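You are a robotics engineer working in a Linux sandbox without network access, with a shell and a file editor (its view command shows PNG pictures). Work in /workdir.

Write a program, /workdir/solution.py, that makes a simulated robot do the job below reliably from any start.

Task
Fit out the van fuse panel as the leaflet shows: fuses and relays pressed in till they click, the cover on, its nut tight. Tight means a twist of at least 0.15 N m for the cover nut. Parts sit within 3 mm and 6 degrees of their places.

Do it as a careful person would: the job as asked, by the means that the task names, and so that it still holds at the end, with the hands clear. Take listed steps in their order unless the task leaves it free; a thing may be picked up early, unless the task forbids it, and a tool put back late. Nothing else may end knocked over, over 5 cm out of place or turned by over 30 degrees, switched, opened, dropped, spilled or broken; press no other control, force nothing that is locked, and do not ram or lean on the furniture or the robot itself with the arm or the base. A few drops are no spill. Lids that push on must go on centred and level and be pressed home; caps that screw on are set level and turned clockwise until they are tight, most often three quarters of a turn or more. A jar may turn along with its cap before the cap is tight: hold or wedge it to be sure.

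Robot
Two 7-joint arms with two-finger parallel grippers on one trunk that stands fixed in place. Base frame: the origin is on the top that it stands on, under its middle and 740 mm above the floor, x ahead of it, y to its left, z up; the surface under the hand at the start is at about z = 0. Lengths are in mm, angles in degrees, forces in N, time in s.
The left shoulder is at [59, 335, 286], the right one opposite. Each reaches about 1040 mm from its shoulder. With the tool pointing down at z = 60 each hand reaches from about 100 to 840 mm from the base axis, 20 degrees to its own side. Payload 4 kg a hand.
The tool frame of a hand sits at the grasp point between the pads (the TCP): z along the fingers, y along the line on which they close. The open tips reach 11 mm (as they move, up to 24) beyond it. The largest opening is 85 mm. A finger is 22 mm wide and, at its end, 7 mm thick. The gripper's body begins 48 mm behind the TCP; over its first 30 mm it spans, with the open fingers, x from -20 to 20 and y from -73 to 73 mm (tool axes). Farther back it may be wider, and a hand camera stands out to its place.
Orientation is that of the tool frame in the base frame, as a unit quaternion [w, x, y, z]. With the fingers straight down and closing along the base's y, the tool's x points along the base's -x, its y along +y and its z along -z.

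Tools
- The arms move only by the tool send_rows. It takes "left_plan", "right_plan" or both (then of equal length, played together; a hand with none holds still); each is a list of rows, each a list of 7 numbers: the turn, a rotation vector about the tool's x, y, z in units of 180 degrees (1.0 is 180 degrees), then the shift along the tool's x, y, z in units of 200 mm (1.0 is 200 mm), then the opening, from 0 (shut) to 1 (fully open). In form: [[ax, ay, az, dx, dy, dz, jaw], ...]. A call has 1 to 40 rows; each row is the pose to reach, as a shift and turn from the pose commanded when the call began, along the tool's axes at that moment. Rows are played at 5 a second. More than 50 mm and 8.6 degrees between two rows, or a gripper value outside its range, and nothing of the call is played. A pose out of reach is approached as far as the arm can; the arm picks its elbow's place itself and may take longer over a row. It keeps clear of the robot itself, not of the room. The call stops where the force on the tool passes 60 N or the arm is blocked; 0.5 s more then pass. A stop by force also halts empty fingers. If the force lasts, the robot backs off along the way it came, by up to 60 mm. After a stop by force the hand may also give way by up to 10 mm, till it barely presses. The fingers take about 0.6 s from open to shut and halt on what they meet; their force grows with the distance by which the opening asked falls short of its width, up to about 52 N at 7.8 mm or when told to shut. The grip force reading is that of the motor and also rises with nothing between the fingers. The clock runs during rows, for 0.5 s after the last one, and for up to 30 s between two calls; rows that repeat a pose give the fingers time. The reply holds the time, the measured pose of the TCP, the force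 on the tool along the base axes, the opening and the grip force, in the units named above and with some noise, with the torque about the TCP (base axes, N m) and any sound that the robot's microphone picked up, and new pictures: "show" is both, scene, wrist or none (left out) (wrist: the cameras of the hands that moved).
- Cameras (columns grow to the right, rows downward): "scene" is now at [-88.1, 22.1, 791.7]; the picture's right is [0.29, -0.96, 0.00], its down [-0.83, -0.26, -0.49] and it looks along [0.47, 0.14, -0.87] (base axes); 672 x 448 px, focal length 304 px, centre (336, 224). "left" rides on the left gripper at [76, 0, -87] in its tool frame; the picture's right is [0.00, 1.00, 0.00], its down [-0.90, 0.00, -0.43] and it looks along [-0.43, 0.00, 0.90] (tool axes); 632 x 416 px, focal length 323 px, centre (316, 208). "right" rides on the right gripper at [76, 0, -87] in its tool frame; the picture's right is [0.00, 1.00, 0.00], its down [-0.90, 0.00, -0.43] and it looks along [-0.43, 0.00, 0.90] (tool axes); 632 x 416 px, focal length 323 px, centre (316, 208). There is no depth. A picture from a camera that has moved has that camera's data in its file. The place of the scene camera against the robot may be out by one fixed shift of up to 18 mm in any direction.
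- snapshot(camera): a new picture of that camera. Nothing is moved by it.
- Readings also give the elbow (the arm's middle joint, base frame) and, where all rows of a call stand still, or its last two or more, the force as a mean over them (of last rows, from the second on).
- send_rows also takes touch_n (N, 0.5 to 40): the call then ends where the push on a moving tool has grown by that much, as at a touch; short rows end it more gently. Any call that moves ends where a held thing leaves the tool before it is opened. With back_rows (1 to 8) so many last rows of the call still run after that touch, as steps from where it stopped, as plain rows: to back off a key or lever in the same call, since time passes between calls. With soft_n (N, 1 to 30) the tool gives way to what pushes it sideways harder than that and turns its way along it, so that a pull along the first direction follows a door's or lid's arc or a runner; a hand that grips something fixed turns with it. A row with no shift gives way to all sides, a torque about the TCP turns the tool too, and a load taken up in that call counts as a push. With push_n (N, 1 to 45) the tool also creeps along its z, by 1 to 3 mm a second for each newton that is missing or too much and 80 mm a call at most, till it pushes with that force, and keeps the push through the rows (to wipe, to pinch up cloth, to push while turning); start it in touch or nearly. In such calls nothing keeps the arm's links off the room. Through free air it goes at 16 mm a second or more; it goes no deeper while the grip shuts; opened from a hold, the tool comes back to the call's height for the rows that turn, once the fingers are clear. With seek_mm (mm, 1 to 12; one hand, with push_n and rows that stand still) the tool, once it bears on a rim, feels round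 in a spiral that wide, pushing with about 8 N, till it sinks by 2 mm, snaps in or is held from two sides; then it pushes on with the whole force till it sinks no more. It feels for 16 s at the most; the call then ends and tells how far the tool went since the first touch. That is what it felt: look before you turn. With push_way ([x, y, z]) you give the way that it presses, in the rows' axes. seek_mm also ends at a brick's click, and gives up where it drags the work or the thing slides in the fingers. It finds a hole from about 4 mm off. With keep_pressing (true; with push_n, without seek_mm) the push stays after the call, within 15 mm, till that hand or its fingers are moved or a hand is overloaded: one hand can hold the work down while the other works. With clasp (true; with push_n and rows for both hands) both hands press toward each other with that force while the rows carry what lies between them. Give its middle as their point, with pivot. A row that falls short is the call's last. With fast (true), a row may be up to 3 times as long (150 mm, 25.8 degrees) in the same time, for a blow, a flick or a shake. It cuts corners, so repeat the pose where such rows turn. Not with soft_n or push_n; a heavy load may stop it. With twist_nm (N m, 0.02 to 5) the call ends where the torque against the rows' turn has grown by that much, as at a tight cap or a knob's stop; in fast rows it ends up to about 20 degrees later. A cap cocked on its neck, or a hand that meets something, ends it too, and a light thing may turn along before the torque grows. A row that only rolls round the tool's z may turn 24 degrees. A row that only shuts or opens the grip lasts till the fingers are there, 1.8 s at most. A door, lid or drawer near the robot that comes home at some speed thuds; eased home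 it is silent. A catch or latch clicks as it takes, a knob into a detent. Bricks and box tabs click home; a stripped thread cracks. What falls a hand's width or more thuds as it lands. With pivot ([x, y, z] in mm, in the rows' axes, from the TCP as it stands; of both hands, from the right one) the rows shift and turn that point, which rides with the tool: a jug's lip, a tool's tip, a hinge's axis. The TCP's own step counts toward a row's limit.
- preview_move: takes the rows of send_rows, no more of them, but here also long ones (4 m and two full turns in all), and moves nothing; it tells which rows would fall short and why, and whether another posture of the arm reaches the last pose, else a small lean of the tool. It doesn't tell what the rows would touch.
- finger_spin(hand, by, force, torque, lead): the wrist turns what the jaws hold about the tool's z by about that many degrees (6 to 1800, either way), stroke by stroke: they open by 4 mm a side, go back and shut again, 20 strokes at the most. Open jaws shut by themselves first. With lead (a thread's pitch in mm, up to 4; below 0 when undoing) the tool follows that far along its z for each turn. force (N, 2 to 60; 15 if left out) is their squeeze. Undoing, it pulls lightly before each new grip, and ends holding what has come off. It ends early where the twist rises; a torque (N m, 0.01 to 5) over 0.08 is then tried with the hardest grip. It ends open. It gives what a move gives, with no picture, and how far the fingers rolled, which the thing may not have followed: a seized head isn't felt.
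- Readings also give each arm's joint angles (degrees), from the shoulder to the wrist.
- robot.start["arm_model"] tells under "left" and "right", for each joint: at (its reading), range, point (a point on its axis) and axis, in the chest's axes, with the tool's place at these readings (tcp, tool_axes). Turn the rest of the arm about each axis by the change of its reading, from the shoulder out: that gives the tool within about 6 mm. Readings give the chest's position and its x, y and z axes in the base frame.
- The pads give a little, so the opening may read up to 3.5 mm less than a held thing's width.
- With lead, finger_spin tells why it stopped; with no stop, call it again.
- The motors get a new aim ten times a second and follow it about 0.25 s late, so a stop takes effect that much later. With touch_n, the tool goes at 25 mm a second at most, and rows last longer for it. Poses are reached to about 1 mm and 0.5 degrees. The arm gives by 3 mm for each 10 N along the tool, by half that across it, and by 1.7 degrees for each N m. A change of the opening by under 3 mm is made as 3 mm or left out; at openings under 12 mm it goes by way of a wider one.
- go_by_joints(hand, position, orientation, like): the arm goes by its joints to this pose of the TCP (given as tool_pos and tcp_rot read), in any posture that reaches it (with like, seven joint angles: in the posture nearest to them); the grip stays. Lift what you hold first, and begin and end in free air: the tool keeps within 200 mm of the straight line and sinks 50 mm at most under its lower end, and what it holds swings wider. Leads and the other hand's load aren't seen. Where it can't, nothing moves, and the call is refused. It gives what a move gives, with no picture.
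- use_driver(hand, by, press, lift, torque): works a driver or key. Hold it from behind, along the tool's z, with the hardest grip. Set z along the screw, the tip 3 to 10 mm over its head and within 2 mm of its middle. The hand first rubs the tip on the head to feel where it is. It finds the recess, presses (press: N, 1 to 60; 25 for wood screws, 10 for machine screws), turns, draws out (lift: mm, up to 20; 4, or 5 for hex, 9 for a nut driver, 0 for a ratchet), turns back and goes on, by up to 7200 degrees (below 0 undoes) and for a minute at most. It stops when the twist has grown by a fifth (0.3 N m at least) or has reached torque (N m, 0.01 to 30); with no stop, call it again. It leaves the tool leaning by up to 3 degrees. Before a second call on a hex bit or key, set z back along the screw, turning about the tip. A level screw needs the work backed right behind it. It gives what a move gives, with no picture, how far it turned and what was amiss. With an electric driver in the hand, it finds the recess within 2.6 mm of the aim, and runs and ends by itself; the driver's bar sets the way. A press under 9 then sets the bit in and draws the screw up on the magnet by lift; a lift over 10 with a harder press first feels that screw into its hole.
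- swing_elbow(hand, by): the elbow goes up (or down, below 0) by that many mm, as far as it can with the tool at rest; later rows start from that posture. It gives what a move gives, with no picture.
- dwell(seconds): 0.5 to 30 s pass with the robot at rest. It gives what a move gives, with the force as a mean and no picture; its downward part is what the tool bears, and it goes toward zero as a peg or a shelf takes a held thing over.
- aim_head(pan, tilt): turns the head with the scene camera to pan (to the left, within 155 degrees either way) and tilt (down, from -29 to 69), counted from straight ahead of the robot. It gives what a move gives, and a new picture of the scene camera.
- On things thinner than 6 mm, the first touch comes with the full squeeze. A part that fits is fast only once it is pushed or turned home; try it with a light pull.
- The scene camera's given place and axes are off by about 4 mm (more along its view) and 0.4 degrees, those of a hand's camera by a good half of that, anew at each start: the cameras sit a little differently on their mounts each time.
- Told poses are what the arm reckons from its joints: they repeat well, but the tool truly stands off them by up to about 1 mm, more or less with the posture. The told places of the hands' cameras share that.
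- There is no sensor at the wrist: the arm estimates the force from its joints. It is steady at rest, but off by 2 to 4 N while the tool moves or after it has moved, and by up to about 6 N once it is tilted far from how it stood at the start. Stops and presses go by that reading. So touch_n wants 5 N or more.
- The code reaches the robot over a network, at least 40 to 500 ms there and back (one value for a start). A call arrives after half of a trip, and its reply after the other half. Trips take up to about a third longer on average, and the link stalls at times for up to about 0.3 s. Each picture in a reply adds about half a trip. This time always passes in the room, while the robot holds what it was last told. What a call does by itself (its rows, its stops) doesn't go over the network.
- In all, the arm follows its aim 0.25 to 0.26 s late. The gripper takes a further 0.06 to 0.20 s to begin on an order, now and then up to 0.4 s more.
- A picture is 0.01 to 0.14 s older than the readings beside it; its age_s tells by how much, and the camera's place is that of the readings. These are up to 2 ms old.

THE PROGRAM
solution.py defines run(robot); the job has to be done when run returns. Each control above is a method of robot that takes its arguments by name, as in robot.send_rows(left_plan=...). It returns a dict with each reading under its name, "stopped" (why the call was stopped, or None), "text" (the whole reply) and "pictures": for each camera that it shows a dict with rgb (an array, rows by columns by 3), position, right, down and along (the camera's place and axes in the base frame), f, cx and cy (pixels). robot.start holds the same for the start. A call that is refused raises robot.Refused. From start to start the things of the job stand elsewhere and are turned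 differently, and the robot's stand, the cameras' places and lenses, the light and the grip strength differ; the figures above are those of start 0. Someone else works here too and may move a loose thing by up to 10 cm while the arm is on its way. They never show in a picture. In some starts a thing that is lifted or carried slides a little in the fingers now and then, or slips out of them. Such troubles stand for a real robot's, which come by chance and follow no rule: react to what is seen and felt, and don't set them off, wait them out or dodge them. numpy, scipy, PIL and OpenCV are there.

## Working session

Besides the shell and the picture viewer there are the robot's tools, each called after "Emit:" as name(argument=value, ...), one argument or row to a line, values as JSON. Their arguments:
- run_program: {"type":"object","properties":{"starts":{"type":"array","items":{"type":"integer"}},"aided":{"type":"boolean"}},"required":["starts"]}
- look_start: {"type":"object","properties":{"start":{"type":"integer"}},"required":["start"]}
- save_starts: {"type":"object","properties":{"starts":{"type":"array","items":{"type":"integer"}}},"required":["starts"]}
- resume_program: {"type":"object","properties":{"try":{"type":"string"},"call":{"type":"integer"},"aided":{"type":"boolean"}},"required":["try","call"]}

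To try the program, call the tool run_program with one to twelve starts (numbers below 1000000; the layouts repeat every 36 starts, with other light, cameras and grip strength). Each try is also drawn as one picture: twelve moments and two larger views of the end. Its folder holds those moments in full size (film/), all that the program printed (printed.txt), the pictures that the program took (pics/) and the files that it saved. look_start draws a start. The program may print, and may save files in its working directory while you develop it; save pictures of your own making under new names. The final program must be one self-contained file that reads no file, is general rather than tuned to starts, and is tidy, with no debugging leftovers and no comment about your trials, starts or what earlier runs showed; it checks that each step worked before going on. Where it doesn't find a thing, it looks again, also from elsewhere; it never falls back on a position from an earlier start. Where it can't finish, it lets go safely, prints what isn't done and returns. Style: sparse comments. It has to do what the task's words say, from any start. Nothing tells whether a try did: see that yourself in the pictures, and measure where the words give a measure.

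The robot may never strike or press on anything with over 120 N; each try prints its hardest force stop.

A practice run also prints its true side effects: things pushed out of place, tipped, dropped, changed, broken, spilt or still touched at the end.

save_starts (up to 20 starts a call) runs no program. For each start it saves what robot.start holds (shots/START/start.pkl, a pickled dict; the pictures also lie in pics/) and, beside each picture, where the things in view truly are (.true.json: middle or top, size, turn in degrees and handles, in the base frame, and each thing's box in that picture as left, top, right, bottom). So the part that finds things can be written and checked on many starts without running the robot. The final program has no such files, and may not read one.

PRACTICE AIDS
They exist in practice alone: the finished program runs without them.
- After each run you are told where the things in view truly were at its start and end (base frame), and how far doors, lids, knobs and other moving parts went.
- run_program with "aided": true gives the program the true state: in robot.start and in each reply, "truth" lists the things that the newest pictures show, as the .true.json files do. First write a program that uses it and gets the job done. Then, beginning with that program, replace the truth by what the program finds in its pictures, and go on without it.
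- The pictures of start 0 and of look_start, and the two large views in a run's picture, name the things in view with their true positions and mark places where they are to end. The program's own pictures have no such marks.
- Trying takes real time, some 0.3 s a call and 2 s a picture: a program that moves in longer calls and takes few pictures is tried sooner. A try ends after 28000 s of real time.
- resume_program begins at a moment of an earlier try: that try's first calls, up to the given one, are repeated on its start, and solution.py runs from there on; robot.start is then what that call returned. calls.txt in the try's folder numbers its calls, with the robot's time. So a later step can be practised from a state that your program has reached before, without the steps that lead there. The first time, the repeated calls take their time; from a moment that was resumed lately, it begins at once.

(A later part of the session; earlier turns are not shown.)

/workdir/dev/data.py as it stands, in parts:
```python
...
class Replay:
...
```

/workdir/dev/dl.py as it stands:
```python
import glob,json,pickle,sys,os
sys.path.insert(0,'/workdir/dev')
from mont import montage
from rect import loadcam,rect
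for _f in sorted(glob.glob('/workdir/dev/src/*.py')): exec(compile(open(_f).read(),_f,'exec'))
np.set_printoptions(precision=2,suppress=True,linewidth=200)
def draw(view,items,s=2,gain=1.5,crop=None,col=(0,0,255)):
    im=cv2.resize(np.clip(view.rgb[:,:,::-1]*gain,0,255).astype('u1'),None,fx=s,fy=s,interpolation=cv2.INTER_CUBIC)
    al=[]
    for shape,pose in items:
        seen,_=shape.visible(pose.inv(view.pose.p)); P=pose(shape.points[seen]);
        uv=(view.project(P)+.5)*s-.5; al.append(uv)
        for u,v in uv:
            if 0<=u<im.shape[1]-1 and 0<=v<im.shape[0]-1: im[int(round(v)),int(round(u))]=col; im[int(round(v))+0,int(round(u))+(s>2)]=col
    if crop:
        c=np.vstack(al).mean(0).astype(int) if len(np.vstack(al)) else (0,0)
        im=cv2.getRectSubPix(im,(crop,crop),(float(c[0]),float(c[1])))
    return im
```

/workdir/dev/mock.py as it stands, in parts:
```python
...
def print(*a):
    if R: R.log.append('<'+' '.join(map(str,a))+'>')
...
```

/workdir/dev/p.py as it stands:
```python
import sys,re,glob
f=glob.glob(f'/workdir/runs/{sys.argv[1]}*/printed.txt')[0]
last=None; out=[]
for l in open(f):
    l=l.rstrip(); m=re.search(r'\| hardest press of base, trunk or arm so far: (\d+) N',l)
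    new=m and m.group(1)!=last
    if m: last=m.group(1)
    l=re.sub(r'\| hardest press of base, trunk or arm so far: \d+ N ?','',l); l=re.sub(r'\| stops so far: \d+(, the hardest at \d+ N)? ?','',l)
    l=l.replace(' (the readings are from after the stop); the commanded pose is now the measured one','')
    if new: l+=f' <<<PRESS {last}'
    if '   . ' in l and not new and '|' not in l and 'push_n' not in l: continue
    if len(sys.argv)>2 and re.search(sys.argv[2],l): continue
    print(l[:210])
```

Emit:
run_program(
  starts=[0,7,14,28],
  aided=true,
)

```text
start 0: the program ran to its end; ended at 1071 s after 385 calls; force stops 1, the hardest at 60 N; side effects: none; picture: runs/031_start0/film.png
truly, at the start (base frame, mm): fuse cover middle [272.0, 27.0, 18.0], turned 23.0 degrees; yellow fuse middle [366.0, 484.0, 5.0], turned -174.0 degrees; green fuse middle [619.0, 725.0, 5.0], turned 1.0 degrees; yellow fuse middle [322.0, 428.0, 5.0], turned -40.0 degrees; orange fuse middle [662.0, 531.0, 5.0], turned -143.0 degrees; red fuse middle [459.0, 554.0, 5.0], turned -91.0 degrees; blue fuse middle [696.0, 457.0, 5.0], turned 5.0 degrees; plug-in relay middle [418.0, 152.0, 14.0], turned -33.0 degrees; plug-in relay middle [18.0, 193.0, 14.0], turned -52.0 degrees; cover nut middle [435.0, 644.0, 7.0], turned -64.0 degrees; leaflet middle [556.0, -14.0, 133.0], turned -146.0 degrees; brown fuse middle [537.0, 523.0, 20.0], turned -135.0 degrees; fuse holder middle [537.0, 523.0, 8.0], turned -135.0 degrees; relay holder middle [106.0, 92.0, 8.0], turned -135.0 degrees
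truly, at the end (base frame, mm): fuse cover middle [314.0, 251.0, 44.0], turned 45.0 degrees; yellow fuse middle [365.0, 302.0, 34.0], turned 45.0 degrees; green fuse middle [348.0, 285.0, 34.0], turned -135.0 degrees; yellow fuse middle [331.0, 268.0, 34.0], turned 45.0 degrees; orange fuse middle [297.0, 234.0, 34.0], turned 45.0 degrees; red fuse middle [280.0, 217.0, 34.0], turned 45.0 degrees; blue fuse middle [263.0, 200.0, 34.0], turned 45.0 degrees; plug-in relay middle [395.0, 330.0, 37.0], turned -135.0 degrees; plug-in relay middle [236.0, 171.0, 37.0], turned 45.0 degrees; cover nut middle [315.0, 251.0, 69.0], turned -156.0 degrees
in right {} p [315.3 250.4  90.9] F [-2.3 -0.5  2.2] w 37.7 | stops so far: 1, the hardest at 60 N | fingers rolled: 150.0 | strokes: 2
[369 1002s]    . send_rows right {} p [315.5 251.3  89.7] F [-0.4 -1.9  2.6] w 37.7 | stops so far: 1, the hardest at 60 N
[370 1010s]    . finger_spin right {} p [315.3 250.7  90.4] F [-1.6 -1.1  2.8] w 37.7 | stops so far: 1, the hardest at 60 N | fingers rolled: 150.0 | strokes: 2
[371 1016s]    . send_rows right {} p [315.2 250.6  90.5] F [-0.5 -1.7  3.8] w 37.7 | stops so far: 1, the hardest at 60 N
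[372 1025s]    . finger_spin right {} p [314.9 251.1  90.3] F [-2.9  0.2  2. ] w 37.7 | stops so far: 1, the hardest at 60 N | fingers rolled: 150.0 | strokes: 2
[373 1031s]    . send_rows right {} p [315.8 251.3  89.8] F [-2.2 -2.2  1.9] w 37.7 | stops so far: 1, the hardest at 60 N
[374 1045s]    . finger_spin right {} p [315.  250.9  90.4] F [-2.4 -1.4  3. ] w 37.1 | stops so far: 1, the hardest at 60 N | fingers rolled: 69.0 | strokes: 3 | stopped: the twist at the wrist rose to the torque asked for
[375 1046s]    . send_rows right {} p [315.  250.9  90.3] F [-2.5 -1.1  2.8] w 40.1 | stops so far: 1, the hardest at 60 N
[376 1048s]    . send_rows right {} p [315.3 250.8 116. ] F [-1.4 -1.6 -0.4] w 40.1 | stops so far: 1, the hardest at 60 N
[377 1049s]    . send_rows right {} p [315.3 250.6 117.7] F [-2.9 -1.6  1.1] w 0.0 | stops so far: 1, the hardest at 60 N
[378 1052s]    . send_rows right {'touch_n': 8} p [316.1 250.9 101.9] F [-0.5 -2.   5.9] w 0.0 | stops so far: 1, the hardest at 60 N
[379 1054s]    . send_rows right {} p [316.8 250.7 161.6] F [-1.9 -0.7  1.2] w 0.0 | stops so far: 1, the hardest at 60 N
[379 1054s] park left
[380 1055s]    . go_by_joints left {} p [100.2 650.1 260.2] F [ 0.  -0.5  1.1] w 33.3 | stops so far: 1, the hardest at 60 N
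[380 1055s] park right
[381 1059s]    . go_by_joints right {} p [167.7 302.4 753.1] F [-1.2 -0.2  2.4] w 0.0 | stops so far: 1, the hardest at 60 N
[382 1062s]    . go_by_joints right {} p [-72.  108.1 974.6] F [1.2 1.5 0.2] w 0.0 | stops so far: 1, the hardest at 60 N
[383 1064s]    . go_by_joints right {} p [ -72.7 -198.1 1121.1] F [ 1.8  0.4 -3.6] w 0.0 | stops so far: 1, the hardest at 60 N
[384 1068s]    . go_by_joints right {} p [-382.9 -172.4  635.4] F [1.  1.  0.2] w 0.0 | stops so far: 1, the hardest at 60 N
[385 1071s]    . go_by_joints right {} p [-149.7 -299.7  400.4] F [-1.5  0.2  2.6] w 0.0 | stops so far: 1, the hardest at 60 N
The panel is fitted out.

start 7: the program ran to its end; ended at 1027 s after 345 calls; force stops 0; side effects: none; picture: runs/031_start7/film.png
truly, at the start (base frame, mm): fuse cover middle [259.0, -63.0, 18.0], turned 169.0 degrees; yellow fuse middle [713.0, 195.0, 5.0], turned 111.0 degrees; green fuse middle [780.0, 168.0, 5.0], turned 74.0 degrees; yellow fuse middle [735.0, -124.0, 5.0], turned 26.0 degrees; orange fuse middle [606.0, 180.0, 5.0], turned -63.0 degrees; red fuse middle [316.0, 182.0, 5.0], turned 85.0 degrees; blue fuse middle [468.0, 189.0, 5.0], turned 18.0 degrees; plug-in relay middle [242.0, 207.0, 14.0], turned 78.0 degrees; plug-in relay middle [178.0, 204.0, 14.0], turned -144.0 degrees; cover nut middle [576.0, -86.0, 7.0], turned -94.0 degrees; leaflet middle [366.0, -330.0, 133.0], turned -175.0 degrees; brown fuse middle [650.0, 90.0, 20.0], turned -180.0 degrees; fuse holder middle [650.0, 90.0, 8.0], turned -180.0 degrees
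truly, at the end (base frame, mm): fuse cover middle [301.0, 54.0, 44.0], turned -180.0 degrees; yellow fuse middle [324.0, 56.0, 34.0], turned -180.0 degrees; green fuse middle [348.0, 56.0, 34.0], turned -180.0 degrees; yellow fuse middle [372.0, 55.0, 34.0], turned -180.0 degrees; orange fuse middle [276.0, 56.0, 34.0], turned -180.0 degrees; red fuse middle [252.0, 55.0, 34.0], turned -180.0 degrees; blue fuse middle [228.0, 55.0, 34.0], turned -180.0 degrees; plug-in relay middle [412.0, 54.0, 38.0], turned -180.0 degrees; plug-in relay middle [188.0, 54.0, 37.0], turned 0.0 degrees; cover nut middle [300.0, 55.0, 69.0], turned -56.0 degrees; leaflet middle [366.0, -330.0, 133.0], turned -175.0 degrees; brown fuse middle [650.0, 90.0, 20.0], turned -180.0 degrees; fuse holder middle [650.0, 90.0, 8.0], turned -180.0 degrees; relay holder middle [40.0, 90.0, 8.0], turned -180.0 degrees
7 740s]    . send_rows left {'push_n': 3} p [300.4  54.9  63.9] F [-2.8  0.7  1.3] w 56.4 | 
[290 746s]    done
[290 746s] === FIT nut 0
[290 746s] park left
[293 753s] grasp nut right cost 1 tilt 0 open 39 sharp 1.59 fit 0.69 up [0. 0. 1.] [574.84 -86.87   7.  ] d [-1.16 -0.87  0.  ] yaw 39.7
[297 764s]    width 24.0
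[297 764s] insert right
[299 767s] panel_in [-0.14  0.07  0.  ] -0.06
[299 767s] gauge right score 0.65 w 24.0 | vs truth d [-0.48 -0.88  0.5 ] yaw -90.0
[304 779s]    done
[304 779s] tighten
[306 780s] panel_in [ 0.24 -0.04 -0.  ] -0.05
[310 796s]    . finger_spin right {} p [300.2  55.1  96.2] F [1.1 0.2 1.1] w 36.0 | fingers rolled: 150.0 | strokes: 2
[312 811s]    . finger_spin right {} p [299.6  55.5  95.5] F [ 1.5  0.7 -0.1] w 36.0 | fingers rolled: 150.0 | strokes: 2
[314 826s]    . finger_spin right {} p [299.8  54.7  96.2] F [2.2 0.2 0.5] w 36.0 | fingers rolled: 150.0 | strokes: 2
[316 841s]    . finger_spin right {} p [299.8  54.4  95.5] F [ 0.9  0.6 -0.1] w 36.0 | fingers rolled: 150.0 | strokes: 2
[318 856s]    . finger_spin right {} p [299.7  54.9  94.2] F [0.5 0.2 1.1] w 36.0 | fingers rolled: 150.0 | strokes: 2
[320 871s]    . finger_spin right {} p [299.8  55.8  94.7] F [ 0.1  0.3 -1.3] w 36.0 | fingers rolled: 150.0 | strokes: 2
[322 886s]    . finger_spin right {} p [299.8  54.6  93.7] F [ 0.8  1.1 -0.1] w 36.0 | fingers rolled: 150.0 | strokes: 2
[324 902s]    . finger_spin right {} p [299.9  55.4  93.5] F [ 0.5 -0.4  0. ] w 36.0 | fingers rolled: 150.0 | strokes: 2
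[326 917s]    . finger_spin right {} p [299.7  54.4  93.3] F [ 1.2 -0.1 -0.1] w 36.0 | fingers rolled: 150.0 | strokes: 2
[328 932s]    . finger_spin right {} p [299.8  54.9  92.5] F [1.3 0.  0.2] w 36.0 | fingers rolled: 150.0 | strokes: 2
[330 947s]    . finger_spin right {} p [299.7  54.6  91.3] F [0.9 1.  0.3] w 36.0 | fingers rolled: 150.0 | strokes: 2
[332 962s]    . finger_spin right {} p [299.5  54.8  92. ] F [1.5 1.1 0.1] w 36.0 | fingers rolled: 150.0 | strokes: 2
[334 977s]    . finger_spin right {} p [299.7  54.6  91.3] F [0.3 1.2 0.3] w 36.0 | fingers rolled: 150.0 | strokes: 2
[336 993s]    . finger_spin right {} p [299.8  55.5  91.8] F [ 0.1  0.8 -0.7] w 36.0 | fingers rolled: 150.0 | strokes: 2
[338 1013s]    . finger_spin right {} p [300.   54.4  91.4] F [ 1.2 -0.1 -0.9] w 36.0 | fingers rolled: 69.0 | strokes: 3 | stopped: the twist at the wrist rose to the torque asked for
[343 1023s] park left
[344 1024s] park right
The panel is fitted out.

start 14: the program ran to its end; ended at 1299 s after 544 calls; force stops 0; side effects: none; picture: runs/031_start14/film.png
truly, at the start (base frame, mm): fuse cover middle [453.0, 188.0, 18.0], turned -138.0 degrees; yellow fuse middle [309.0, 392.0, 5.0], turned 6.0 degrees; green fuse middle [598.0, 723.0, 5.0], turned -3.0 degrees; yellow fuse middle [576.0, 350.0, 5.0], turned 84.0 degrees; orange fuse middle [341.0, 476.0, 5.0], turned -46.0 degrees; red fuse middle [229.0, 383.0, 5.0], turned 165.0 degrees; blue fuse middle [485.0, 579.0, 5.0], turned 106.0 degrees; plug-in relay middle [237.0, 10.0, 14.0], turned -54.0 degrees; plug-in relay middle [176.0, 253.0, 14.0], turned 27.0 degrees; cover nut middle [625.0, 449.0, 7.0], turned -125.0 degrees; brown fuse middle [537.0, 523.0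, 20.0], turned -135.0 degrees; fuse holder middle [537.0, 523.0, 8.0], turned -135.0 degrees; leaflet middle [646.0, 104.0, 133.0], turned -128.0 degrees; relay holder middle [106.0, 92.0, 8.0], turned -135.0 degrees
truly, at the end (base frame, mm): fuse cover middle [314.0, 252.0, 44.0], turned -135.0 degrees; yellow fuse middle [332.0, 268.0, 34.0], turned -135.0 degrees; green fuse middle [348.0, 285.0, 34.0], turned -135.0 degrees; yellow fuse middle [365.0, 302.0, 34.0], turned 45.0 degrees; orange fuse middle [297.0, 234.0, 34.0], turned -135.0 degrees; red fuse middle [281.0, 217.0, 34.0], turned 45.0 degrees; blue fuse middle [263.0, 200.0, 34.0], turned -135.0 degrees; plug-in relay middle [235.0, 172.0, 37.0], turned -135.0 degrees; plug-in relay middle [395.0, 330.0, 37.0], turned -135.0 degrees; cover nut middle [315.0, 251.0, 69.0], turned 166.0 degrees; brown fuse middle [537.0, 523.0, 20.0], turned -135.0 degrees; fuse holder middle [537.0, 523.0, 8.0], turned -135.0 degrees
': 3} p [314.6 251.6  63.6] F [ 2.1 -0.1  4.6] w 56.5 | 
[481 1004s]    done
[481 1004s] === FIT nut 0
[483 1008s] grasp nut left cost 1 tilt 0 open 39 sharp 1.61 fit 0.80 up [0. 0. 1.] [624.72 449.81   7.  ] d [-0.28  0.81  0.  ] yaw -36.3
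[487 1018s]    width 24.8
[487 1018s] insert left
[489 1021s] panel_in [0.   1.52 0.  ] -0.05
[489 1021s] gauge left score 0.70 w 24.8 | vs truth d [ 0.93  0.32 -0.1 ] yaw 75.2
[494 1032s]    done
[494 1032s] tighten
[494 1032s] park left
[501 1049s] panel_in [ 0.64 -0.79  0.  ] 0.07
[505 1063s]    . finger_spin right {} p [314.8 251.4  94.9] F [ 0.2 -2.1  0.5] w 36.0 | fingers rolled: 150.0 | strokes: 2
[507 1078s]    . finger_spin right {} p [314.6 251.6  95.5] F [-1.2 -0.2  0.5] w 36.0 | fingers rolled: 150.0 | strokes: 2
[509 1092s]    . finger_spin right {} p [314.2 251.6  95.1] F [-0.4 -1.1 -0.6] w 36.0 | fingers rolled: 150.0 | strokes: 2
[511 1107s]    . finger_spin right {} p [315.1 251.8  93.5] F [-0.6 -0.4  0.9] w 36.0 | fingers rolled: 150.0 | strokes: 2
[513 1122s]    . finger_spin right {} p [314.9 251.4  94.1] F [ 0.2 -1.5  0.5] w 36.0 | fingers rolled: 150.0 | strokes: 2
[515 1137s]    . finger_spin right {} p [315.1 251.6  93.1] F [ 0.3 -1.8 -0.9] w 36.0 | fingers rolled: 150.0 | strokes: 2
[517 1152s]    . finger_spin right {} p [314.6 251.7  92.9] F [-0.4  0.4  0.3] w 36.0 | fingers rolled: 150.0 | strokes: 2
[519 1166s]    . finger_spin right {} p [314.3 251.8  92.8] F [0.8 0.  0.3] w 36.0 | fingers rolled: 150.0 | strokes: 2
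[521 1181s]    . finger_spin right {} p [314.2 251.4  91.4] F [ 0.6 -0.4 -0.8] w 36.0 | fingers rolled: 150.0 | strokes: 2
[523 1196s]    . finger_spin right {} p [315.  251.6  91.5] F [-0.3 -0.5 -0.1] w 36.0 | fingers rolled: 150.0 | strokes: 2
[525 1210s]    . finger_spin right {} p [315.4 251.6  91.8] F [ 0.2 -1.7  0. ] w 36.0 | fingers rolled: 150.0 | strokes: 2
[527 1225s]    . finger_spin right {} p [314.1 251.6  90.7] F [-0.5 -0.2 -0.2] w 36.0 | fingers rolled: 150.0 | strokes: 2
[529 1239s]    . finger_spin right {} p [314.9 251.5  90.7] F [-1.2 -0.7 -0.8] w 36.0 | fingers rolled: 150.0 | strokes: 2
[531 1254s]    . finger_spin right {} p [314.1 251.4  90.7] F [-0.7 -3.3 -0.3] w 36.0 | fingers rolled: 150.0 | strokes: 2
[533 1275s]    . finger_spin right {} p [314.  251.4  89.6] F [-0.5 -1.3  0. ] w 36.0 | fingers rolled: 42.0 | strokes: 2 | stopped: the twist at the wrist rose to the torque asked for
[538 1284s] park left
[539 1286s] park right
The panel is fitted out.

start 28: the program ran to its end; ended at 1129 s after 396 calls; force stops 0; side effects: none; picture: runs/031_start28/film.png
truly, at the start (base frame, mm): fuse cover middle [371.0, -397.0, 18.0], turned -79.0 degrees; yellow fuse middle [54.0, -249.0, 5.0], turned 12.0 degrees; green fuse middle [312.0, 156.0, 5.0], turned -63.0 degrees; yellow fuse middle [434.0, -116.0, 5.0], turned -62.0 degrees; orange fuse middle [64.0, 97.0, 5.0], turned -76.0 degrees; red fuse middle [260.0, 59.0, 5.0], turned 5.0 degrees; blue fuse middle [276.0, 262.0, 5.0], turned 139.0 degrees; plug-in relay middle [279.0, -487.0, 14.0], turned -5.0 degrees; plug-in relay middle [-2.0, -462.0, 14.0], turned -3.0 degrees; cover nut middle [230.0, -29.0, 7.0], turned 99.0 degrees; leaflet middle [591.0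, -203.0, 133.0], turned -91.0 degrees
truly, at the end (base frame, mm): fuse cover middle [195.0, -250.0, 44.0], turned -90.0 degrees; yellow fuse middle [195.0, -226.0, 34.0], turned -90.0 degrees; green fuse middle [195.0, -202.0, 34.0], turned 90.0 degrees; yellow fuse middle [195.0, -178.0, 34.0], turned 90.0 degrees; orange fuse middle [195.0, -274.0, 34.0], turned 90.0 degrees; red fuse middle [195.0, -298.0, 34.0], turned 90.0 degrees; blue fuse middle [195.0, -322.0, 34.0], turned 90.0 degrees; plug-in relay middle [195.0, -138.0, 37.0], turned 90.0 degrees; plug-in relay middle [195.0, -363.0, 38.0], turned 90.0 degrees; cover nut middle [195.0, -250.0, 69.0], turned 59.0 degrees; relay holder middle [160.0, -510.0, 8.0], turned -90.0 degrees
9 869s]    . send_rows left {'push_n': 7} p [ 193.6 -248.4  105.2] F [ 0.  -1.3  7.3] w 24.4 | 
[350 874s]    . send_rows left {'push_n': 7, 'seek_mm': 4.0} p [ 191.7 -244.4   94.9] F [ 1.4 -2.2  1.7] w 24.0 | the left tool went since the first touch: [-1.7, 3.9, -10.1] | stopped in row 5 (left hand): it sank and bears again, or is held from two sides; the commanded pose is now the measured one
[353 879s]    done
[353 879s] tighten
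[353 879s] park right
[356 887s] panel_in [ 0.62 -0.2  -0.  ] 0.02
[360 901s]    . finger_spin left {} p [ 195.4 -250.    95.2] F [ 0.4 -1.  -0.2] w 36.0 | fingers rolled: 150.0 | strokes: 2
[362 916s]    . finger_spin left {} p [ 194.7 -250.    94.8] F [ 0.9 -1.1  0.9] w 36.0 | fingers rolled: 150.0 | strokes: 2
[364 930s]    . finger_spin left {} p [ 195.1 -250.1   94.4] F [ 1.1 -1.   0.5] w 36.0 | fingers rolled: 150.0 | strokes: 2
[366 945s]    . finger_spin left {} p [ 194. -250.   94.] F [ 0.3 -1.9 -1.3] w 36.0 | fingers rolled: 150.0 | strokes: 2
[368 960s]    . finger_spin left {} p [ 195.  -250.    93.4] F [ 1.6 -2.  -0.4] w 36.0 | fingers rolled: 150.0 | strokes: 2
[370 975s]    . finger_spin left {} p [ 194.7 -250.    92.8] F [ 0.5  0.2 -1.2] w 36.0 | fingers rolled: 150.0 | strokes: 2
[372 990s]    . finger_spin left {} p [ 194.4 -250.1   93. ] F [ 1.3 -1.6 -0.4] w 36.0 | fingers rolled: 150.0 | strokes: 2
[374 1004s]    . finger_spin left {} p [ 194.8 -250.1   92.3] F [ 1.6 -1.2 -0.3] w 36.0 | fingers rolled: 150.0 | strokes: 2
[376 1019s]    . finger_spin left {} p [ 194.8 -250.    91.5] F [ 0.  -1.2 -1.5] w 36.0 | fingers rolled: 150.0 | strokes: 2
[378 1034s]    . finger_spin left {} p [ 194.4 -249.9   90.7] F [ 0.1 -2.5  0.3] w 36.0 | fingers rolled: 150.0 | strokes: 2
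[380 1048s]    . finger_spin left {} p [ 195.  -250.1   91.6] F [ 1.2 -1.4  0.1] w 36.0 | fingers rolled: 150.0 | strokes: 2
[382 1063s]    . finger_spin left {} p [ 194.6 -250.1   91.2] F [-0.3 -1.1 -0.2] w 36.0 | fingers rolled: 150.0 | strokes: 2
[384 1078s]    . finger_spin left {} p [ 195.3 -249.9   90.3] F [ 1.9 -1.1  0.5] w 36.0 | fingers rolled: 150.0 | strokes: 2
[386 1092s]    . finger_spin left {} p [ 194.6 -250.1   89.7] F [ 0.3 -1.4  0. ] w 36.0 | fingers rolled: 150.0 | strokes: 2
[388 1112s]    . finger_spin left {} p [ 195.  -250.    89.8] F [ 0.9  0.  -0.7] w 36.0 | fingers rolled: 70.0 | strokes: 3 | stopped: the twist at the wrist rose to the torque asked for
[393 1121s] park left
[395 1128s] park right
The panel is fitted out.
```

```bash
cd /workdir/dev; python3 p.py 031_start0 'park|panel_in|width|look_at|finger_spin|done|insert' | cut -c1-170 | head -110
```

```text
[22 64s] survey cpu 22.098538135000002 panel [314.74 251.43  -0.5 ] -134.9857947296049
[22 64s]    fix [ 3.56  4.96 -4.21] [-0.13 -0.06 -0.18]
[22 64s]    fix [ 1.93  0.65 -0.7 ] [ 0.16 -0.11  0.04]
[22 64s]    fix [ 1.13 -0.09 -1.19] [ 0.13  0.06 -0.17]
[22 64s]        panel [314.74 251.43  -0.5 ] up [-0. -0.  1.] sharp 0.40 fit 0.80 no truth
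[22 64s]        leaflet [547.95 -22.17   0.  ] up [0. 0. 1.] sharp 0.21 fit 0.74 d [-8.05 -8.17  0.  ] yaw 1.5
[22 64s]        fuse holder [536.32 522.59   0.  ] up [0. 0. 1.] sharp 0.79 fit 0.62 d [-0.68 -0.41  0.  ] yaw 0.0
[22 64s]        relay holder [107.94  93.81   0.  ] up [0. 0. 1.] sharp 0.75 fit 0.65 d [1.94 1.81 0.  ] yaw -0.4
[22 64s]        cover [270.26  27.46   0.  ] up [0. 0. 1.] sharp 0.35 fit 0.85 d [-1.74  0.46  0.  ] yaw 0.5
[22 64s]        relay [413.72 155.36  14.  ] up [1. 0. 0.] sharp 1.11 fit 0.92 d [0.33 0.36 0.  ] yaw -0.1
[22 64s]        yellow fuse [317.29 432.86   4.45] up [1. 0. 0.] sharp 0.96 fit 0.92 d [0.15 0.77 0.  ] yaw -1.0
[22 64s]        yellow fuse [372.77 484.68   4.45] up [1. 0. 0.] sharp 0.78 fit 1.00 d [0.46 0.02 0.  ] yaw -0.4
[22 64s]        red fuse [458.98 561.55   4.45] up [1. 0. 0.] sharp 0.86 fit 0.94 d [-0.13  1.2   0.  ] yaw -0.8
[22 64s]        green fuse [612.33 725.2    4.45] up [1. 0. 0.] sharp 0.72 fit 0.94 d [-0.32  0.31  0.  ] yaw 0.5
[22 64s]        nut [434.44 644.85   7.  ] up [0. 0. 1.] sharp 0.87 fit 0.98 d [-0.56  0.85  0.  ] yaw -9.1
[22 64s]        orange fuse [667.75 536.23   4.45] up [1. 0. 0.] sharp 0.69 fit 0.60 d [0.67 1.41 0.  ] yaw -0.8
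[22 64s]        relay [ 13.22 200.64  14.  ] up [1. 0. 0.] sharp 0.67 fit 0.60 d [-1.39  3.3   0.  ] yaw -130.7
[22 64s]        blue fuse [689.68 457.35   4.45] up [1. 0. 0.] sharp 0.65 fit 0.60 d [0.  0.9 0. ] yaw 1.2
[22 64s]        yellow fuse [  5.37 445.75   4.45] up [1. 0. 0.] sharp 0.24 fit 0.60 d [-311.76   13.67    0.  ] yaw 12.3
[22 64s] === FIT yellow fuse -72
[24 83s] grasp yellow fuse left cost 27 tilt 0 open 48 sharp 1.60 fit 0.99 up [1. 0. 0.] [372.25 485.27   4.45] d [-0.06  0.61  0.  ] yaw 1.2
[28 93s] hand_over left
[42 129s] gauge left score 0.83 w 33.7 | vs truth d [-2.2  -2.3  -0.66] yaw 0.1
[54 155s] gauge right score 0.63 w 28.9 | vs truth d [ 0.05 -0.28  0.62] yaw -0.2
[56 160s]    . send_rows right {'touch_n': 7} p [365.3 302.   75.6] F [-0.7 -2.5  1.8] w 28.9 | stopped in row 10 (right hand): touch
[57 162s]    . send_rows right {'push_n': 21} p [366.3 302.9  70.7] F [-3.8 -5.7 20.6] w 28.9 |
[58 164s]    . send_rows right {'push_n': 33} p [367.2 303.6  69.7] F [ -5.9 -10.2  33.1] w 28.9 |
[59 169s]    . send_rows right {'push_n': 33} p [367.1 303.1  68.5] F [-3.2 -8.5 33.1] w 28.9 |
[60 171s]    . send_rows right {'push_n': 3} p [367.2 303.3  68.4] F [ 1.8 -0.5  2.9] w 28.9 |
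[62 174s] PRESS
[64 178s]    . send_rows right {'touch_n': 8} p [366.5 302.4  78.2] F [-0.2 -1.8  3. ] w 0.0 | stopped in row 11 (right hand): touch
[65 180s]    . send_rows right {'push_n': 45} p [367.6 303.7  74.7] F [ -6.2 -15.1  45.3] w 0.0 | heard: snap
[66 182s]    . send_rows right {'push_n': 3} p [366.8 302.9  75.3] F [-1.5 -0.9  2.7] w 0.0 |
[68 185s] === FIT green fuse -48
[70 190s] grasp green fuse left cost 22 tilt 0 open 48 sharp 1.60 fit 0.94 up [1. 0. 0.] [612.3  724.53   4.45] d [-0.35 -0.36  0.  ] yaw 0.4
[74 199s] hand_over left
[81 220s] gauge left score 0.73 w 33.7 | vs truth d [ 0.02 -2.94 -1.69] yaw -0.3
[94 257s] gauge right score 0.76 w 28.9 | vs truth d [0.1  0.   0.22] yaw 0.0
[96 262s]    . send_rows right {'touch_n': 7} p [348.7 284.6  74.4] F [ 0.1 -0.6  1.7] w 28.9 | stopped in row 11 (right hand): touch
[97 264s]    . send_rows right {'push_n': 33} p [350.7 287.2  68.6] F [ -5.6 -11.3  32.9] w 28.9 |
[98 268s]    . send_rows right {'push_n': 33} p [350.4 286.5  67.8] F [-4.6 -7.9 33.9] w 28.9 |
[99 270s]    . send_rows right {'push_n': 3} p [350.5 286.8  67.7] F [0.8 0.9 2.3] w 28.9 |
[101 273s] PRESS
[103 278s]    . send_rows right {'touch_n': 8} p [350.1 284.8  78.2] F [-1.7 -2.2  2.3] w 0.0 | stopped in row 11 (right hand): touch
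[104 280s]    . send_rows right {'push_n': 45} p [351.4 286.4  77.8] F [ -8.5 -17.   45. ] w 0.0 |
[105 285s]    . send_rows right {'push_n': 45} p [351.9 287.1  74.4] F [-4.5 -8.3 45.8] w 0.0 | heard: snap
[106 287s]    . send_rows right {'push_n': 3} p [350.3 285.5  74.8] F [-1.5 -0.2  4.7] w 0.0 |
[108 290s] === FIT yellow fuse -24
[110 295s] grasp yellow fuse left cost 32 tilt 15 open 48 sharp 1.58 fit 0.87 up [1. 0. 0.] [317.45 432.98   4.45] d [0.31 0.9  0.  ] yaw -0.7
[114 305s] hand_over left
[125 337s] gauge left score 0.79 w 33.7 | vs truth d [-0.41 -3.45 -0.74] yaw 0.5
[136 364s] gauge right score 0.69 w 28.9 | vs truth d [ 0.17 -0.13  0.72] yaw 0.2
[138 369s]    . send_rows right {'touch_n': 7} p [332.1 267.9  75.1] F [-2.2 -0.2  2.6] w 28.9 | stopped in row 10 (right hand): touch
[139 371s]    . send_rows right {'push_n': 21} p [332.2 268.8  71.2] F [-5.5 -6.8 19.7] w 28.9 |
[140 374s]    . send_rows right {'push_n': 33} p [333.4 269.9  70. ] F [ -6.3 -11.5  32.6] w 28.9 |
[141 378s]    . send_rows right {'push_n': 33} p [333.2 269.3  68.9] F [-3.9 -9.1 33.6] w 28.9 |
[142 380s]    . send_rows right {'push_n': 3} p [333.3 269.4  68.9] F [-0.1  1.6  2.3] w 28.9 |
[144 383s] PRESS
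[146 387s]    . send_rows right {'touch_n': 8} p [332.5 267.2  78.4] F [-3.1 -0.5  2.8] w 0.0 | stopped in row 11 (right hand): touch
[147 390s]    . send_rows right {'push_n': 45} p [334.2 269.   77.9] F [ -7.9 -17.   44.7] w 0.0 |
[148 390s]    . send_rows right {'push_n': 45} p [333.6 268.8  77.1] F [-2.4 -3.   1.5] w 0.0 | heard: snap | stopped in row 2 (right hand): the force on the tool passed 
[150 393s] === FIT orange fuse 24
[152 397s] grasp orange fuse left cost 22 tilt 0 open 48 sharp 1.59 fit 0.96 up [1. 0. 0.] [667.42 535.79   4.45] d [0.35 0.97 0.  ] yaw -0.4
[156 407s] hand_over left
[162 426s] gauge left score 0.83 w 33.7 | vs truth d [-3.17 -1.23 -0.77] yaw 0.3
[174 451s] gauge right score 0.65 w 28.9 | vs truth d [-0.31 -0.86  0.92] yaw -0.2
[176 457s]    . send_rows right {'touch_n': 7} p [298.3 234.   71.7] F [-2.4  0.6  1.5] w 28.9 | stopped in row 12 (right hand): touch
[177 459s]    . send_rows right {'push_n': 33} p [297.7 234.3  66.4] F [ -5.4 -13.1  34. ] w 28.9 | heard: snap 
[178 461s]    . send_rows right {'push_n': 3} p [297.8 234.3  66.4] F [-1.3 -0.4  4. ] w 28.9 
[181 466s] === FIT red fuse 48
[183 470s] grasp red fuse left cost 21 tilt 0 open 48 sharp 1.60 fit 0.95 up [1. 0. 0.] [458.73 561.01   4.45] d [-0.38  0.66  0.  ] yaw -0.4
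[187 479s] hand_over left
[195 500s] gauge left score 0.78 w 33.7 | vs truth d [-1.19 -2.69 -1.27] yaw 0.1
[205 525s] gauge right score 0.75 w 28.9 | vs truth d [-0.24 -0.17  0.72] yaw 0.2
[207 530s]    . send_rows right {'touch_n': 7} p [281.3 217.4  71.8] F [ 0.2 -1.2  2.6] w 28.9 | stopped in row 12 (right hand): touch
[208 532s]    . send_rows right {'push_n': 33} p [281.3 217.7  65.8] F [ -5.6 -12.7  32.4] w 28.9 | heard: snap 
[209 534s]    . send_rows right {'push_n': 3} p [281.3 217.6  65.8] F [-1.7 -1.8  3. ] w 28.9 
[212 539s] === FIT blue fuse 72
[214 544s] grasp blue fuse left cost 21 tilt 0 open 48 sharp 1.59 fit 0.94 up [1. 0. 0.] [689.18 457.78   4.45] d [-0.49  1.33  0.  ] yaw -0.1
[218 554s] hand_over left
[220 558s] gauge left score 0.77 w 33.7 | vs truth d [  0.11   1.36 146.15] yaw -1.0
[235 587s] gauge right score 0.74 w 28.9 | vs truth d [ 0.41  0.07 -0.28] yaw -0.1
[237 592s]    . send_rows right {'touch_n': 7} p [264.6 200.   73.3] F [-2.6  2.3  0. ] w 28.9 | stopped in row 10 (right hand): touch
[238 594s]    . send_rows right {'push_n': 33} p [264.9 201.   65.8] F [-7.4 -9.  33.6] w 28.9 | heard: snap 
[239 596s]    . send_rows right {'push_n': 3} p [264.8 200.9  65.8] F [-3.4  2.3  3.6] w 28.9 
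[242 601s] === FIT relay -112
[245 608s] grasp relay right cost 26 tilt 0 open 50 sharp 1.60 fit 0.91 up [1. 0. 0.] [414.98 155.01  14.  ] d [1.59 0.02 0.  ] yaw 0.0
[249 618s] hand_over right
[251 621s] gauge right score 0.67 w 35.7 | vs truth d [  0.34  -0.87 135.93] yaw 0.1
[263 646s] gauge left score 0.80 w 27.9 | vs truth d [-0.55  0.42 -0.26] yaw 0.2
[265 650s]    . send_rows left {'touch_n': 7} p [394.1 330.   74.8] F [-0.7  0.4  2.3] w 27.9 | stopped in row 9 (left hand): touch
[266 653s]    . send_rows left {'push_n': 33} p [394.3 329.8  70.5] F [-7.8 -1.5 32.8] w 27.9 
[267 657s]    . send_rows left {'push_n': 38} p [394.2 329.4  67.4] F [-6.3  0.3 39. ] w 27.9 | heard: snap 
[268 659s]    . send_rows left {'push_n': 3} p [394.2 329.4  67.4] F [-1.5 -1.2  2.7] w 27.9 
[271 664s] === FIT relay 112
[279 679s] grasp relay right cost 45 tilt 0 open 42 sharp 1.59 fit 0.91 up [1. 0. 0.] [ 15.41 196.88  14.  ] d [ 0.79 -0.45  0.  ] yaw -0.5
[283 689s] hand_over right
[287 693s] gauge right score 0.70 w 27.9 | vs truth d [  0.44   0.12 136.31] yaw -0.9
[298 716s] gauge left score 0.73 w 27.9 | vs truth d [-0.02 -0.35 -0.06] yaw -0.0
[300 721s]    . send_rows left {'touch_n': 7} p [236.1 171.1  72. ] F [-0.6  0.2  1.6] w 27.9 | stopped in row 10 (left hand): touch
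[301 723s]    . send_rows left {'push_n': 33} p [236.  171.1  71.8] F [-1.2  4.6 32.6] w 27.9 
[302 727s]    . send_rows left {'push_n': 38} p [235.5 171.7  68. ] F [-0.2  2.9 37.3] w 27.9 | heard: snap 
[303 729s]    . send_rows left {'push_n': 3} p [235.6 171.8  68. ] F [-0.3  0.3  5.8] w 27.9 
[306 734s] === FIT cover 0
[311 750s] grasp cover left cost 1 tilt 0 open 70 sharp 0.51 fit 0.88 up [0. 0. 1.] [272.83  27.53   0.  ] d [0.83 0.53 0.  ] yaw 0.6
[322 774s] === FIT nut 0
[324 777s] grasp nut left cost 1 tilt 0 open 38 sharp 1.61 fit 0.79 up [0. 0. 1.] [434.69 644.41   7.  ] d [-0.31  0.41  0.  ] yaw 6.6
[330 789s] gauge left score 0.67 w 24.5 | vs truth d [ 1.26  0.28 -0.1 ] yaw -75.1
[332 794s]    . send_rows left {'touch_n': 7} p [314.8 251.1  94.1] F [2.9 0.6 1.2] w 24.5 | stopped in row 11 (left hand): touch
[335 799s] tighten
```

View /workdir/runs/031_start0/film.png

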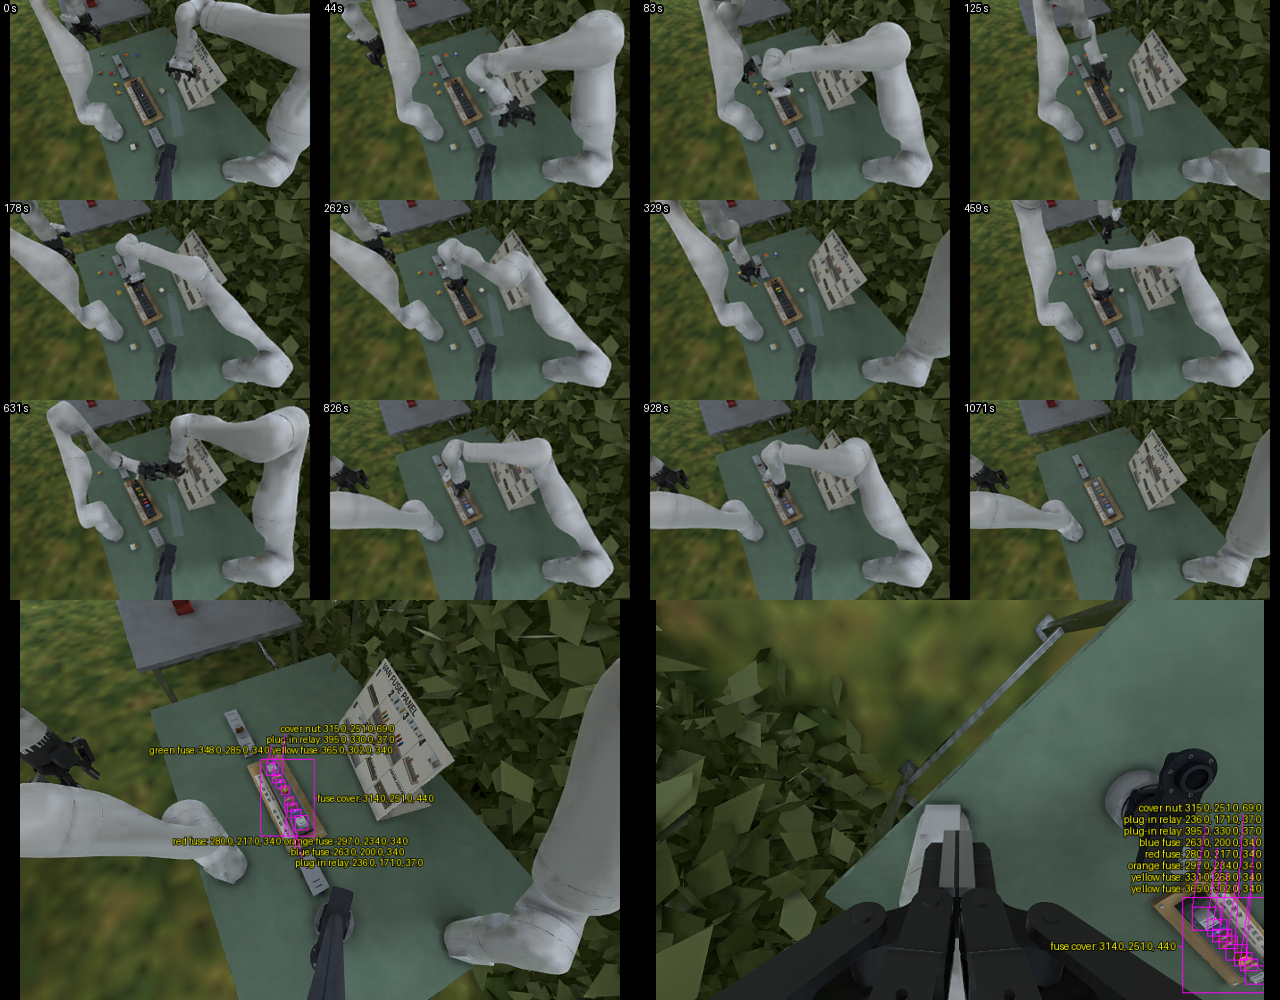

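```bash
cd /workdir/dev; for s in 7 14 28; do echo "#### $s"; python3 p.py 031_start$s 'park|panel_in|width|look_at|finger_spin|done|insert|send_rows|grasp|hand_over|gauge.*score 0.[6-9]|fix|^.{0,12}        ' | cut -c1-170 | head -50; done
```

```text
#### 7
[24 71s] survey cpu 19.111028415 panel [299.63  54.55   0.51] 179.97402101141196
[24 71s] === FIT yellow fuse -72
[26 89s] STUDY yellow fuse [ 729.36 -126.88    4.45]
[53 157s] gauge left score 0.49 SLID [0.94 0.   0.95] [-0.    0.26 -0.  ] w 8.9 | vs truth d [-0.32  0.7  -0.28] yaw 0.0
[60 174s] === FIT green fuse -48
the green fuse wasn't where the fingers went; trying again
[94 253s] === FIT yellow fuse -24
[96 257s] STUDY yellow fuse [714.54 189.31   4.45]
[120 326s] gauge right score 0.59 SLID [ 2.59  0.   -2.66] [-0. -2.  0.] w 29.3 | vs truth d [ 0.4  -0.8   2.08] yaw 1.2
[127 343s] === FIT orange fuse 24
[153 405s] === FIT red fuse 48
[180 471s] === FIT blue fuse 72
[206 536s] === FIT relay -112
[235 609s] === FIT relay 112
[274 710s] === FIT cover 0
[290 746s] === FIT nut 0
[304 779s] tighten
The panel is fitted out.
#### 14
[24 71s] survey cpu 21.557989031 panel [314.32 252.2   -0.4 ] -134.80245607020296
[24 71s] === FIT yellow fuse -72
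[64 197s] === FIT green fuse -48
[96 267s] REFUSED go_by_joints was refused: it found no way there; nothing moved {'position': array([348.1, 286.1, 145.9]), 'like': array([ 64.8,  60.8,  -0.1,  35.7,   0
[107 292s] PRESS
[114 308s] === FIT yellow fuse -24
the yellow fuse wasn't where the fingers went; trying again
[162 426s] === FIT orange fuse 24
[225 526s] === FIT red fuse 48
[255 594s] === FIT blue fuse 72
[281 643s] gauge right score 0.51 SLID [ 3.07  0.   -0.96] [-0.   -1.09  0.  ] w 28.8 | vs truth d [-2.55 -0.89  1.28] yaw 0.3
[289 663s] PRESS
[295 675s] === FIT relay -112
[322 729s] === FIT relay 112
[356 806s] === FIT cover 0
[433 932s] BUMP right from [ 22.8  40.  -21.3  25.7   4.8  97.  109.5] to [ 22.36  40.99 -21.99  25.65   5.5   96.96 110.96] at [ 23.7  41.3 -20.9  22.8   5.4  99.4 110.5
[481 1004s] === FIT nut 0
[494 1032s] tighten
The panel is fitted out.
#### 28
[24 64s] survey cpu 17.403726871 panel [ 194.82 -250.18   -0.83] -90.57051066743632
[24 64s] === FIT yellow fuse -72
[42 118s] gauge left score 0.30 SLID [2.48 0.   0.51] [-0.   1.5 -0. ] w 8.8 | vs truth d [ 1.23  0.63 -0.84] yaw 0.5
[49 132s] === FIT green fuse -48
[73 189s] gauge left score 0.44 SLID [ 1.49 -0.    1.64] [ 0.   -2.14 -0.  ] w 28.8 | vs truth d [ 0.06 -0.66 -1.01] yaw 0.5
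[80 204s] === FIT yellow fuse -24
[87 223s] PUT_DOWN left
[122 300s] === FIT orange fuse 24
[148 359s] gauge left score 0.53 SLID [ 5.02  0.   -5.12] [ 0.   -2.21 -0.  ] w 28.8 | vs truth d [-0.33 -5.    4.94] yaw 0.4
[157 380s] === FIT red fuse 48
[190 468s] gauge left score 0.56 SLID [ 2.54  0.   -1.06] [ 0.   -2.09 -0.  ] w 28.8 | vs truth d [ 0.04 -2.88  1.9 ] yaw 0.4
[197 485s] === FIT blue fuse 72
[240 598s] === FIT relay -112
[253 634s] gauge right score 0.59 SLID [ 0.09  0.   -0.51] [ 0.   -1.32  0.  ] w 36.0 | vs truth d [  6.65   1.03 136.42] yaw -73.0
[271 676s] gauge left score 0.40 SLID [1.43 0.   1.56] [-0.   -0.04  0.  ] w 28.1 | vs truth d [-0.14 -0.93 -1.12] yaw 0.3
[279 694s] === FIT relay 112
[314 786s] === FIT cover 0
[327 811s] === FIT nut 0
[329 814s] STUDY nut [229.71 -28.21   7.  ]
[346 861s] gauge left score 0.45 SLID [ 2.09 -0.    0.14] [-0.   -9.89 -0.  ] w 24.4 | vs truth d [-1.74  2.62 -0.04] yaw -30.1
[353 879s] tighten
The panel is fitted out.
```

```bash
cd /workdir/dev; cat ../shots/0/pics/000_scene.true.json | head -c 1500; echo; python3 p.py 031_start28 'park|panel_in|width|look_at|finger_spin|done|insert' | grep -A12 'FIT nut' | cut -c1-200
```

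```text
{"time_s": 0.0, "things": [{"name": "fuse cover", "centre": [272.0, 27.0, 18.0], "size": [280.0, 56.0, 36.0], "yaw": 23.0, "tilt": 0, "foot_top_z": [0.0, 36.0], "box": [352, 209, 390, 309]}, {"name": "yellow fuse", "centre": [366.0, 484.0, 5.0], "size": [9.0, 29.0, 34.0], "yaw": -174.0, "tilt": 90, "foot_top_z": [0.0, 9.0], "box": [230, 186, 242, 197]}, {"name": "green fuse", "centre": [619.0, 725.0, 5.0], "size": [9.0, 29.0, 34.0], "yaw": 1.0, "tilt": 90, "foot_top_z": [0.0, 9.0], "box": [201, 118, 212, 126]}, {"name": "yellow fuse", "centre": [322.0, 428.0, 5.0], "size": [9.0, 29.0, 34.0], "yaw": -40.0, "tilt": 90, "foot_top_z": [0.0, 9.0], "box": [239, 202, 252, 214]}, {"name": "orange fuse", "centre": [662.0, 531.0, 5.0], "size": [9.0, 29.0, 34.0], "yaw": -143.0, "tilt": 90, "foot_top_z": [0.0, 9.0], "box": [256, 120, 265, 129]}, {"name": "red fuse", "centre": [459.0, 554.0, 5.0], "size": [9.0, 29.0, 34.0], "yaw": -91.0, "tilt": 90, "foot_top_z": [0.0, 9.0], "box": [222, 160, 235, 169]}, {"name": "blue fuse", "centre": [696.0, 457.0, 5.0], "size": [9.0, 29.0, 34.0], "yaw": 5.0, "tilt": 90, "foot_top_z": [0.0, 9.0], "box": [278, 119, 287, 127]}, {"name": "plug-in relay", "centre": [418.0, 152.0, 14.0], "size": [28.0, 28.0, 36.0], "yaw": -33.0, "tilt": 90, "foot_top_z": [0.0, 28.0], "box": [334, 196, 348, 211]}, {"name": "plug-in relay", "centre": [18.0, 193.0, 14.0], "size": [28.0, 28.0, 36.0], "yaw": -52.0, "tilt": 90, "foot_top_z": [0.0, 28.0], "box": [269, 321, 287, 338
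[327 811s] === FIT nut 0
[329 814s] STUDY nut [229.71 -28.21   7.  ]
[335 829s]        nut [229.31 -28.45   8.62] up [ 0.15  0.05 -0.99] sharp 1.71 fit 0.64 studied True d [-0.69  0.55  1.62] yaw -4.3
[337 834s] grasp nut left cost 22 tilt 15 open 39 sharp 1.71 fit 0.64 up [ 0.2  0.  -1. ] [229.31 -28.45   8.62] d [-0.69  0.55  1.62] yaw -4.3
[346 861s] gauge left score 0.45 SLID [ 2.09 -0.    0.14] [-0.   -9.89 -0.  ] w 24.4 | vs truth d [-1.74  2.62 -0.04] yaw -30.1
[348 867s]    . send_rows left {'touch_n': 7} p [ 193.7 -248.4  105.2] F [ 0.8 -1.9  1.7] w 24.4 | stopped in row 8 (left hand): touch
[349 869s]    . send_rows left {'push_n': 7} p [ 193.6 -248.4  105.2] F [ 0.  -1.3  7.3] w 24.4 |
[350 874s]    . send_rows left {'push_n': 7, 'seek_mm': 4.0} p [ 191.7 -244.4   94.9] F [ 1.4 -2.2  1.7] w 24.0 | the left tool went since the first touch: [-1.7, 3.9, -10.1] | stopped in row 5 (left 
[353 879s] tighten
The panel is fitted out.
```

```bash
cd /workdir/dev; export OMP_NUM_THREADS=1 OPENBLAS_NUM_THREADS=1; cat c13.py | head -40; cat > c24.py <<'EOF'
from data import *
for run in sys.argv[1:]:
    R=Replay(run)
    for i,r in enumerate(R.rec):
        if 'gauge' in r['stack']: print(run,i,r['n'],r['arm'],r['stack'],[a['held'] for a in r['arms']])
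EOF
python3 c24.py 031_start28 031_start7 031_start14 021_start22
```

```text
from data import *
import time
def gauge(view,thing,prior,km=0.008,ka=0.004):
    outline=thing.model.outline; across,closing,along=view.tool.R.T
    view.mask(fingers=False)
    sight=unit(prior.p-view.pose.p); lateral=np.cross(closing,sight)
    ways=np.vstack([freedoms((lateral,),(closing,),1.5,2),freedoms((closing,sight),(across,along),0.4,0.4)])
    shifts=grid(np.arange(-9,9.1,0.4),np.arange(-6,6.1,1.5))@(lateral,sight)
    starts=[]
    for a in np.arange(-36,37,2):
        pose=prior.nudged(np.r_[0,0,0,np.radians(a)*closing])
        sc=view.trace(outline,pose,shifts)-km*norm(shifts)-ka*abs(a)
        starts.append((sc.max(),pose.shifted(shifts[sc.argmax()])))
    sc,pose=max(starts,key=lambda s:s[0])
    pose,share=snap([view],outline,pose,ways,(2,2))
    return sc,pose,view.trace(outline,prior,shifts[norm(shifts)<0.9]).max()
R=Replay(sys.argv[1]); rng=np.random.default_rng(0)
for i,r in enumerate(R.rec):
    if r['arm'] and r['stack'][1] in('hand_over','insert'):
        v=R.at(i); a=v.arm; t=a.held
        if t.model is COVER: continue
        t0=time.time(); nom=t.pose; out=[]
        for k in range(6):
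            st=np.zeros(6) if k==0 else rng.normal(size=3)@freedoms(v.tool.R.T[[0,2]],v.tool.R.T[[1]],3,10)
            m,p,m0=gauge(v,t,nom.nudged(st))
            d=(p.p-nom.p)@v.tool.R; out.append(f"({d[0]:4.1f} {d[2]:4.1f} {np.degrees(Pose(R=p.R@nom.R.T).rotvec@v.tool.R[:,1]):5.1f} {m:.2f}/{m0:.2f})")
        print(f'{i:3d}',t.name[:3],r['stack'][1][:3],f'w{a.width:2.0f}',*out,f'{(time.time()-t0)/6:.1f}s')
031_start28 44 345 right ['look', 'look_at', 'look_at', 'gauge'] [13, None]
021_start22 28 97 right ['look', 'look_at', 'look_at', 'gauge'] [6, None]
021_start22 84 422 left ['look', 'look_at', 'look_at', 'gauge'] [None, 12]
```

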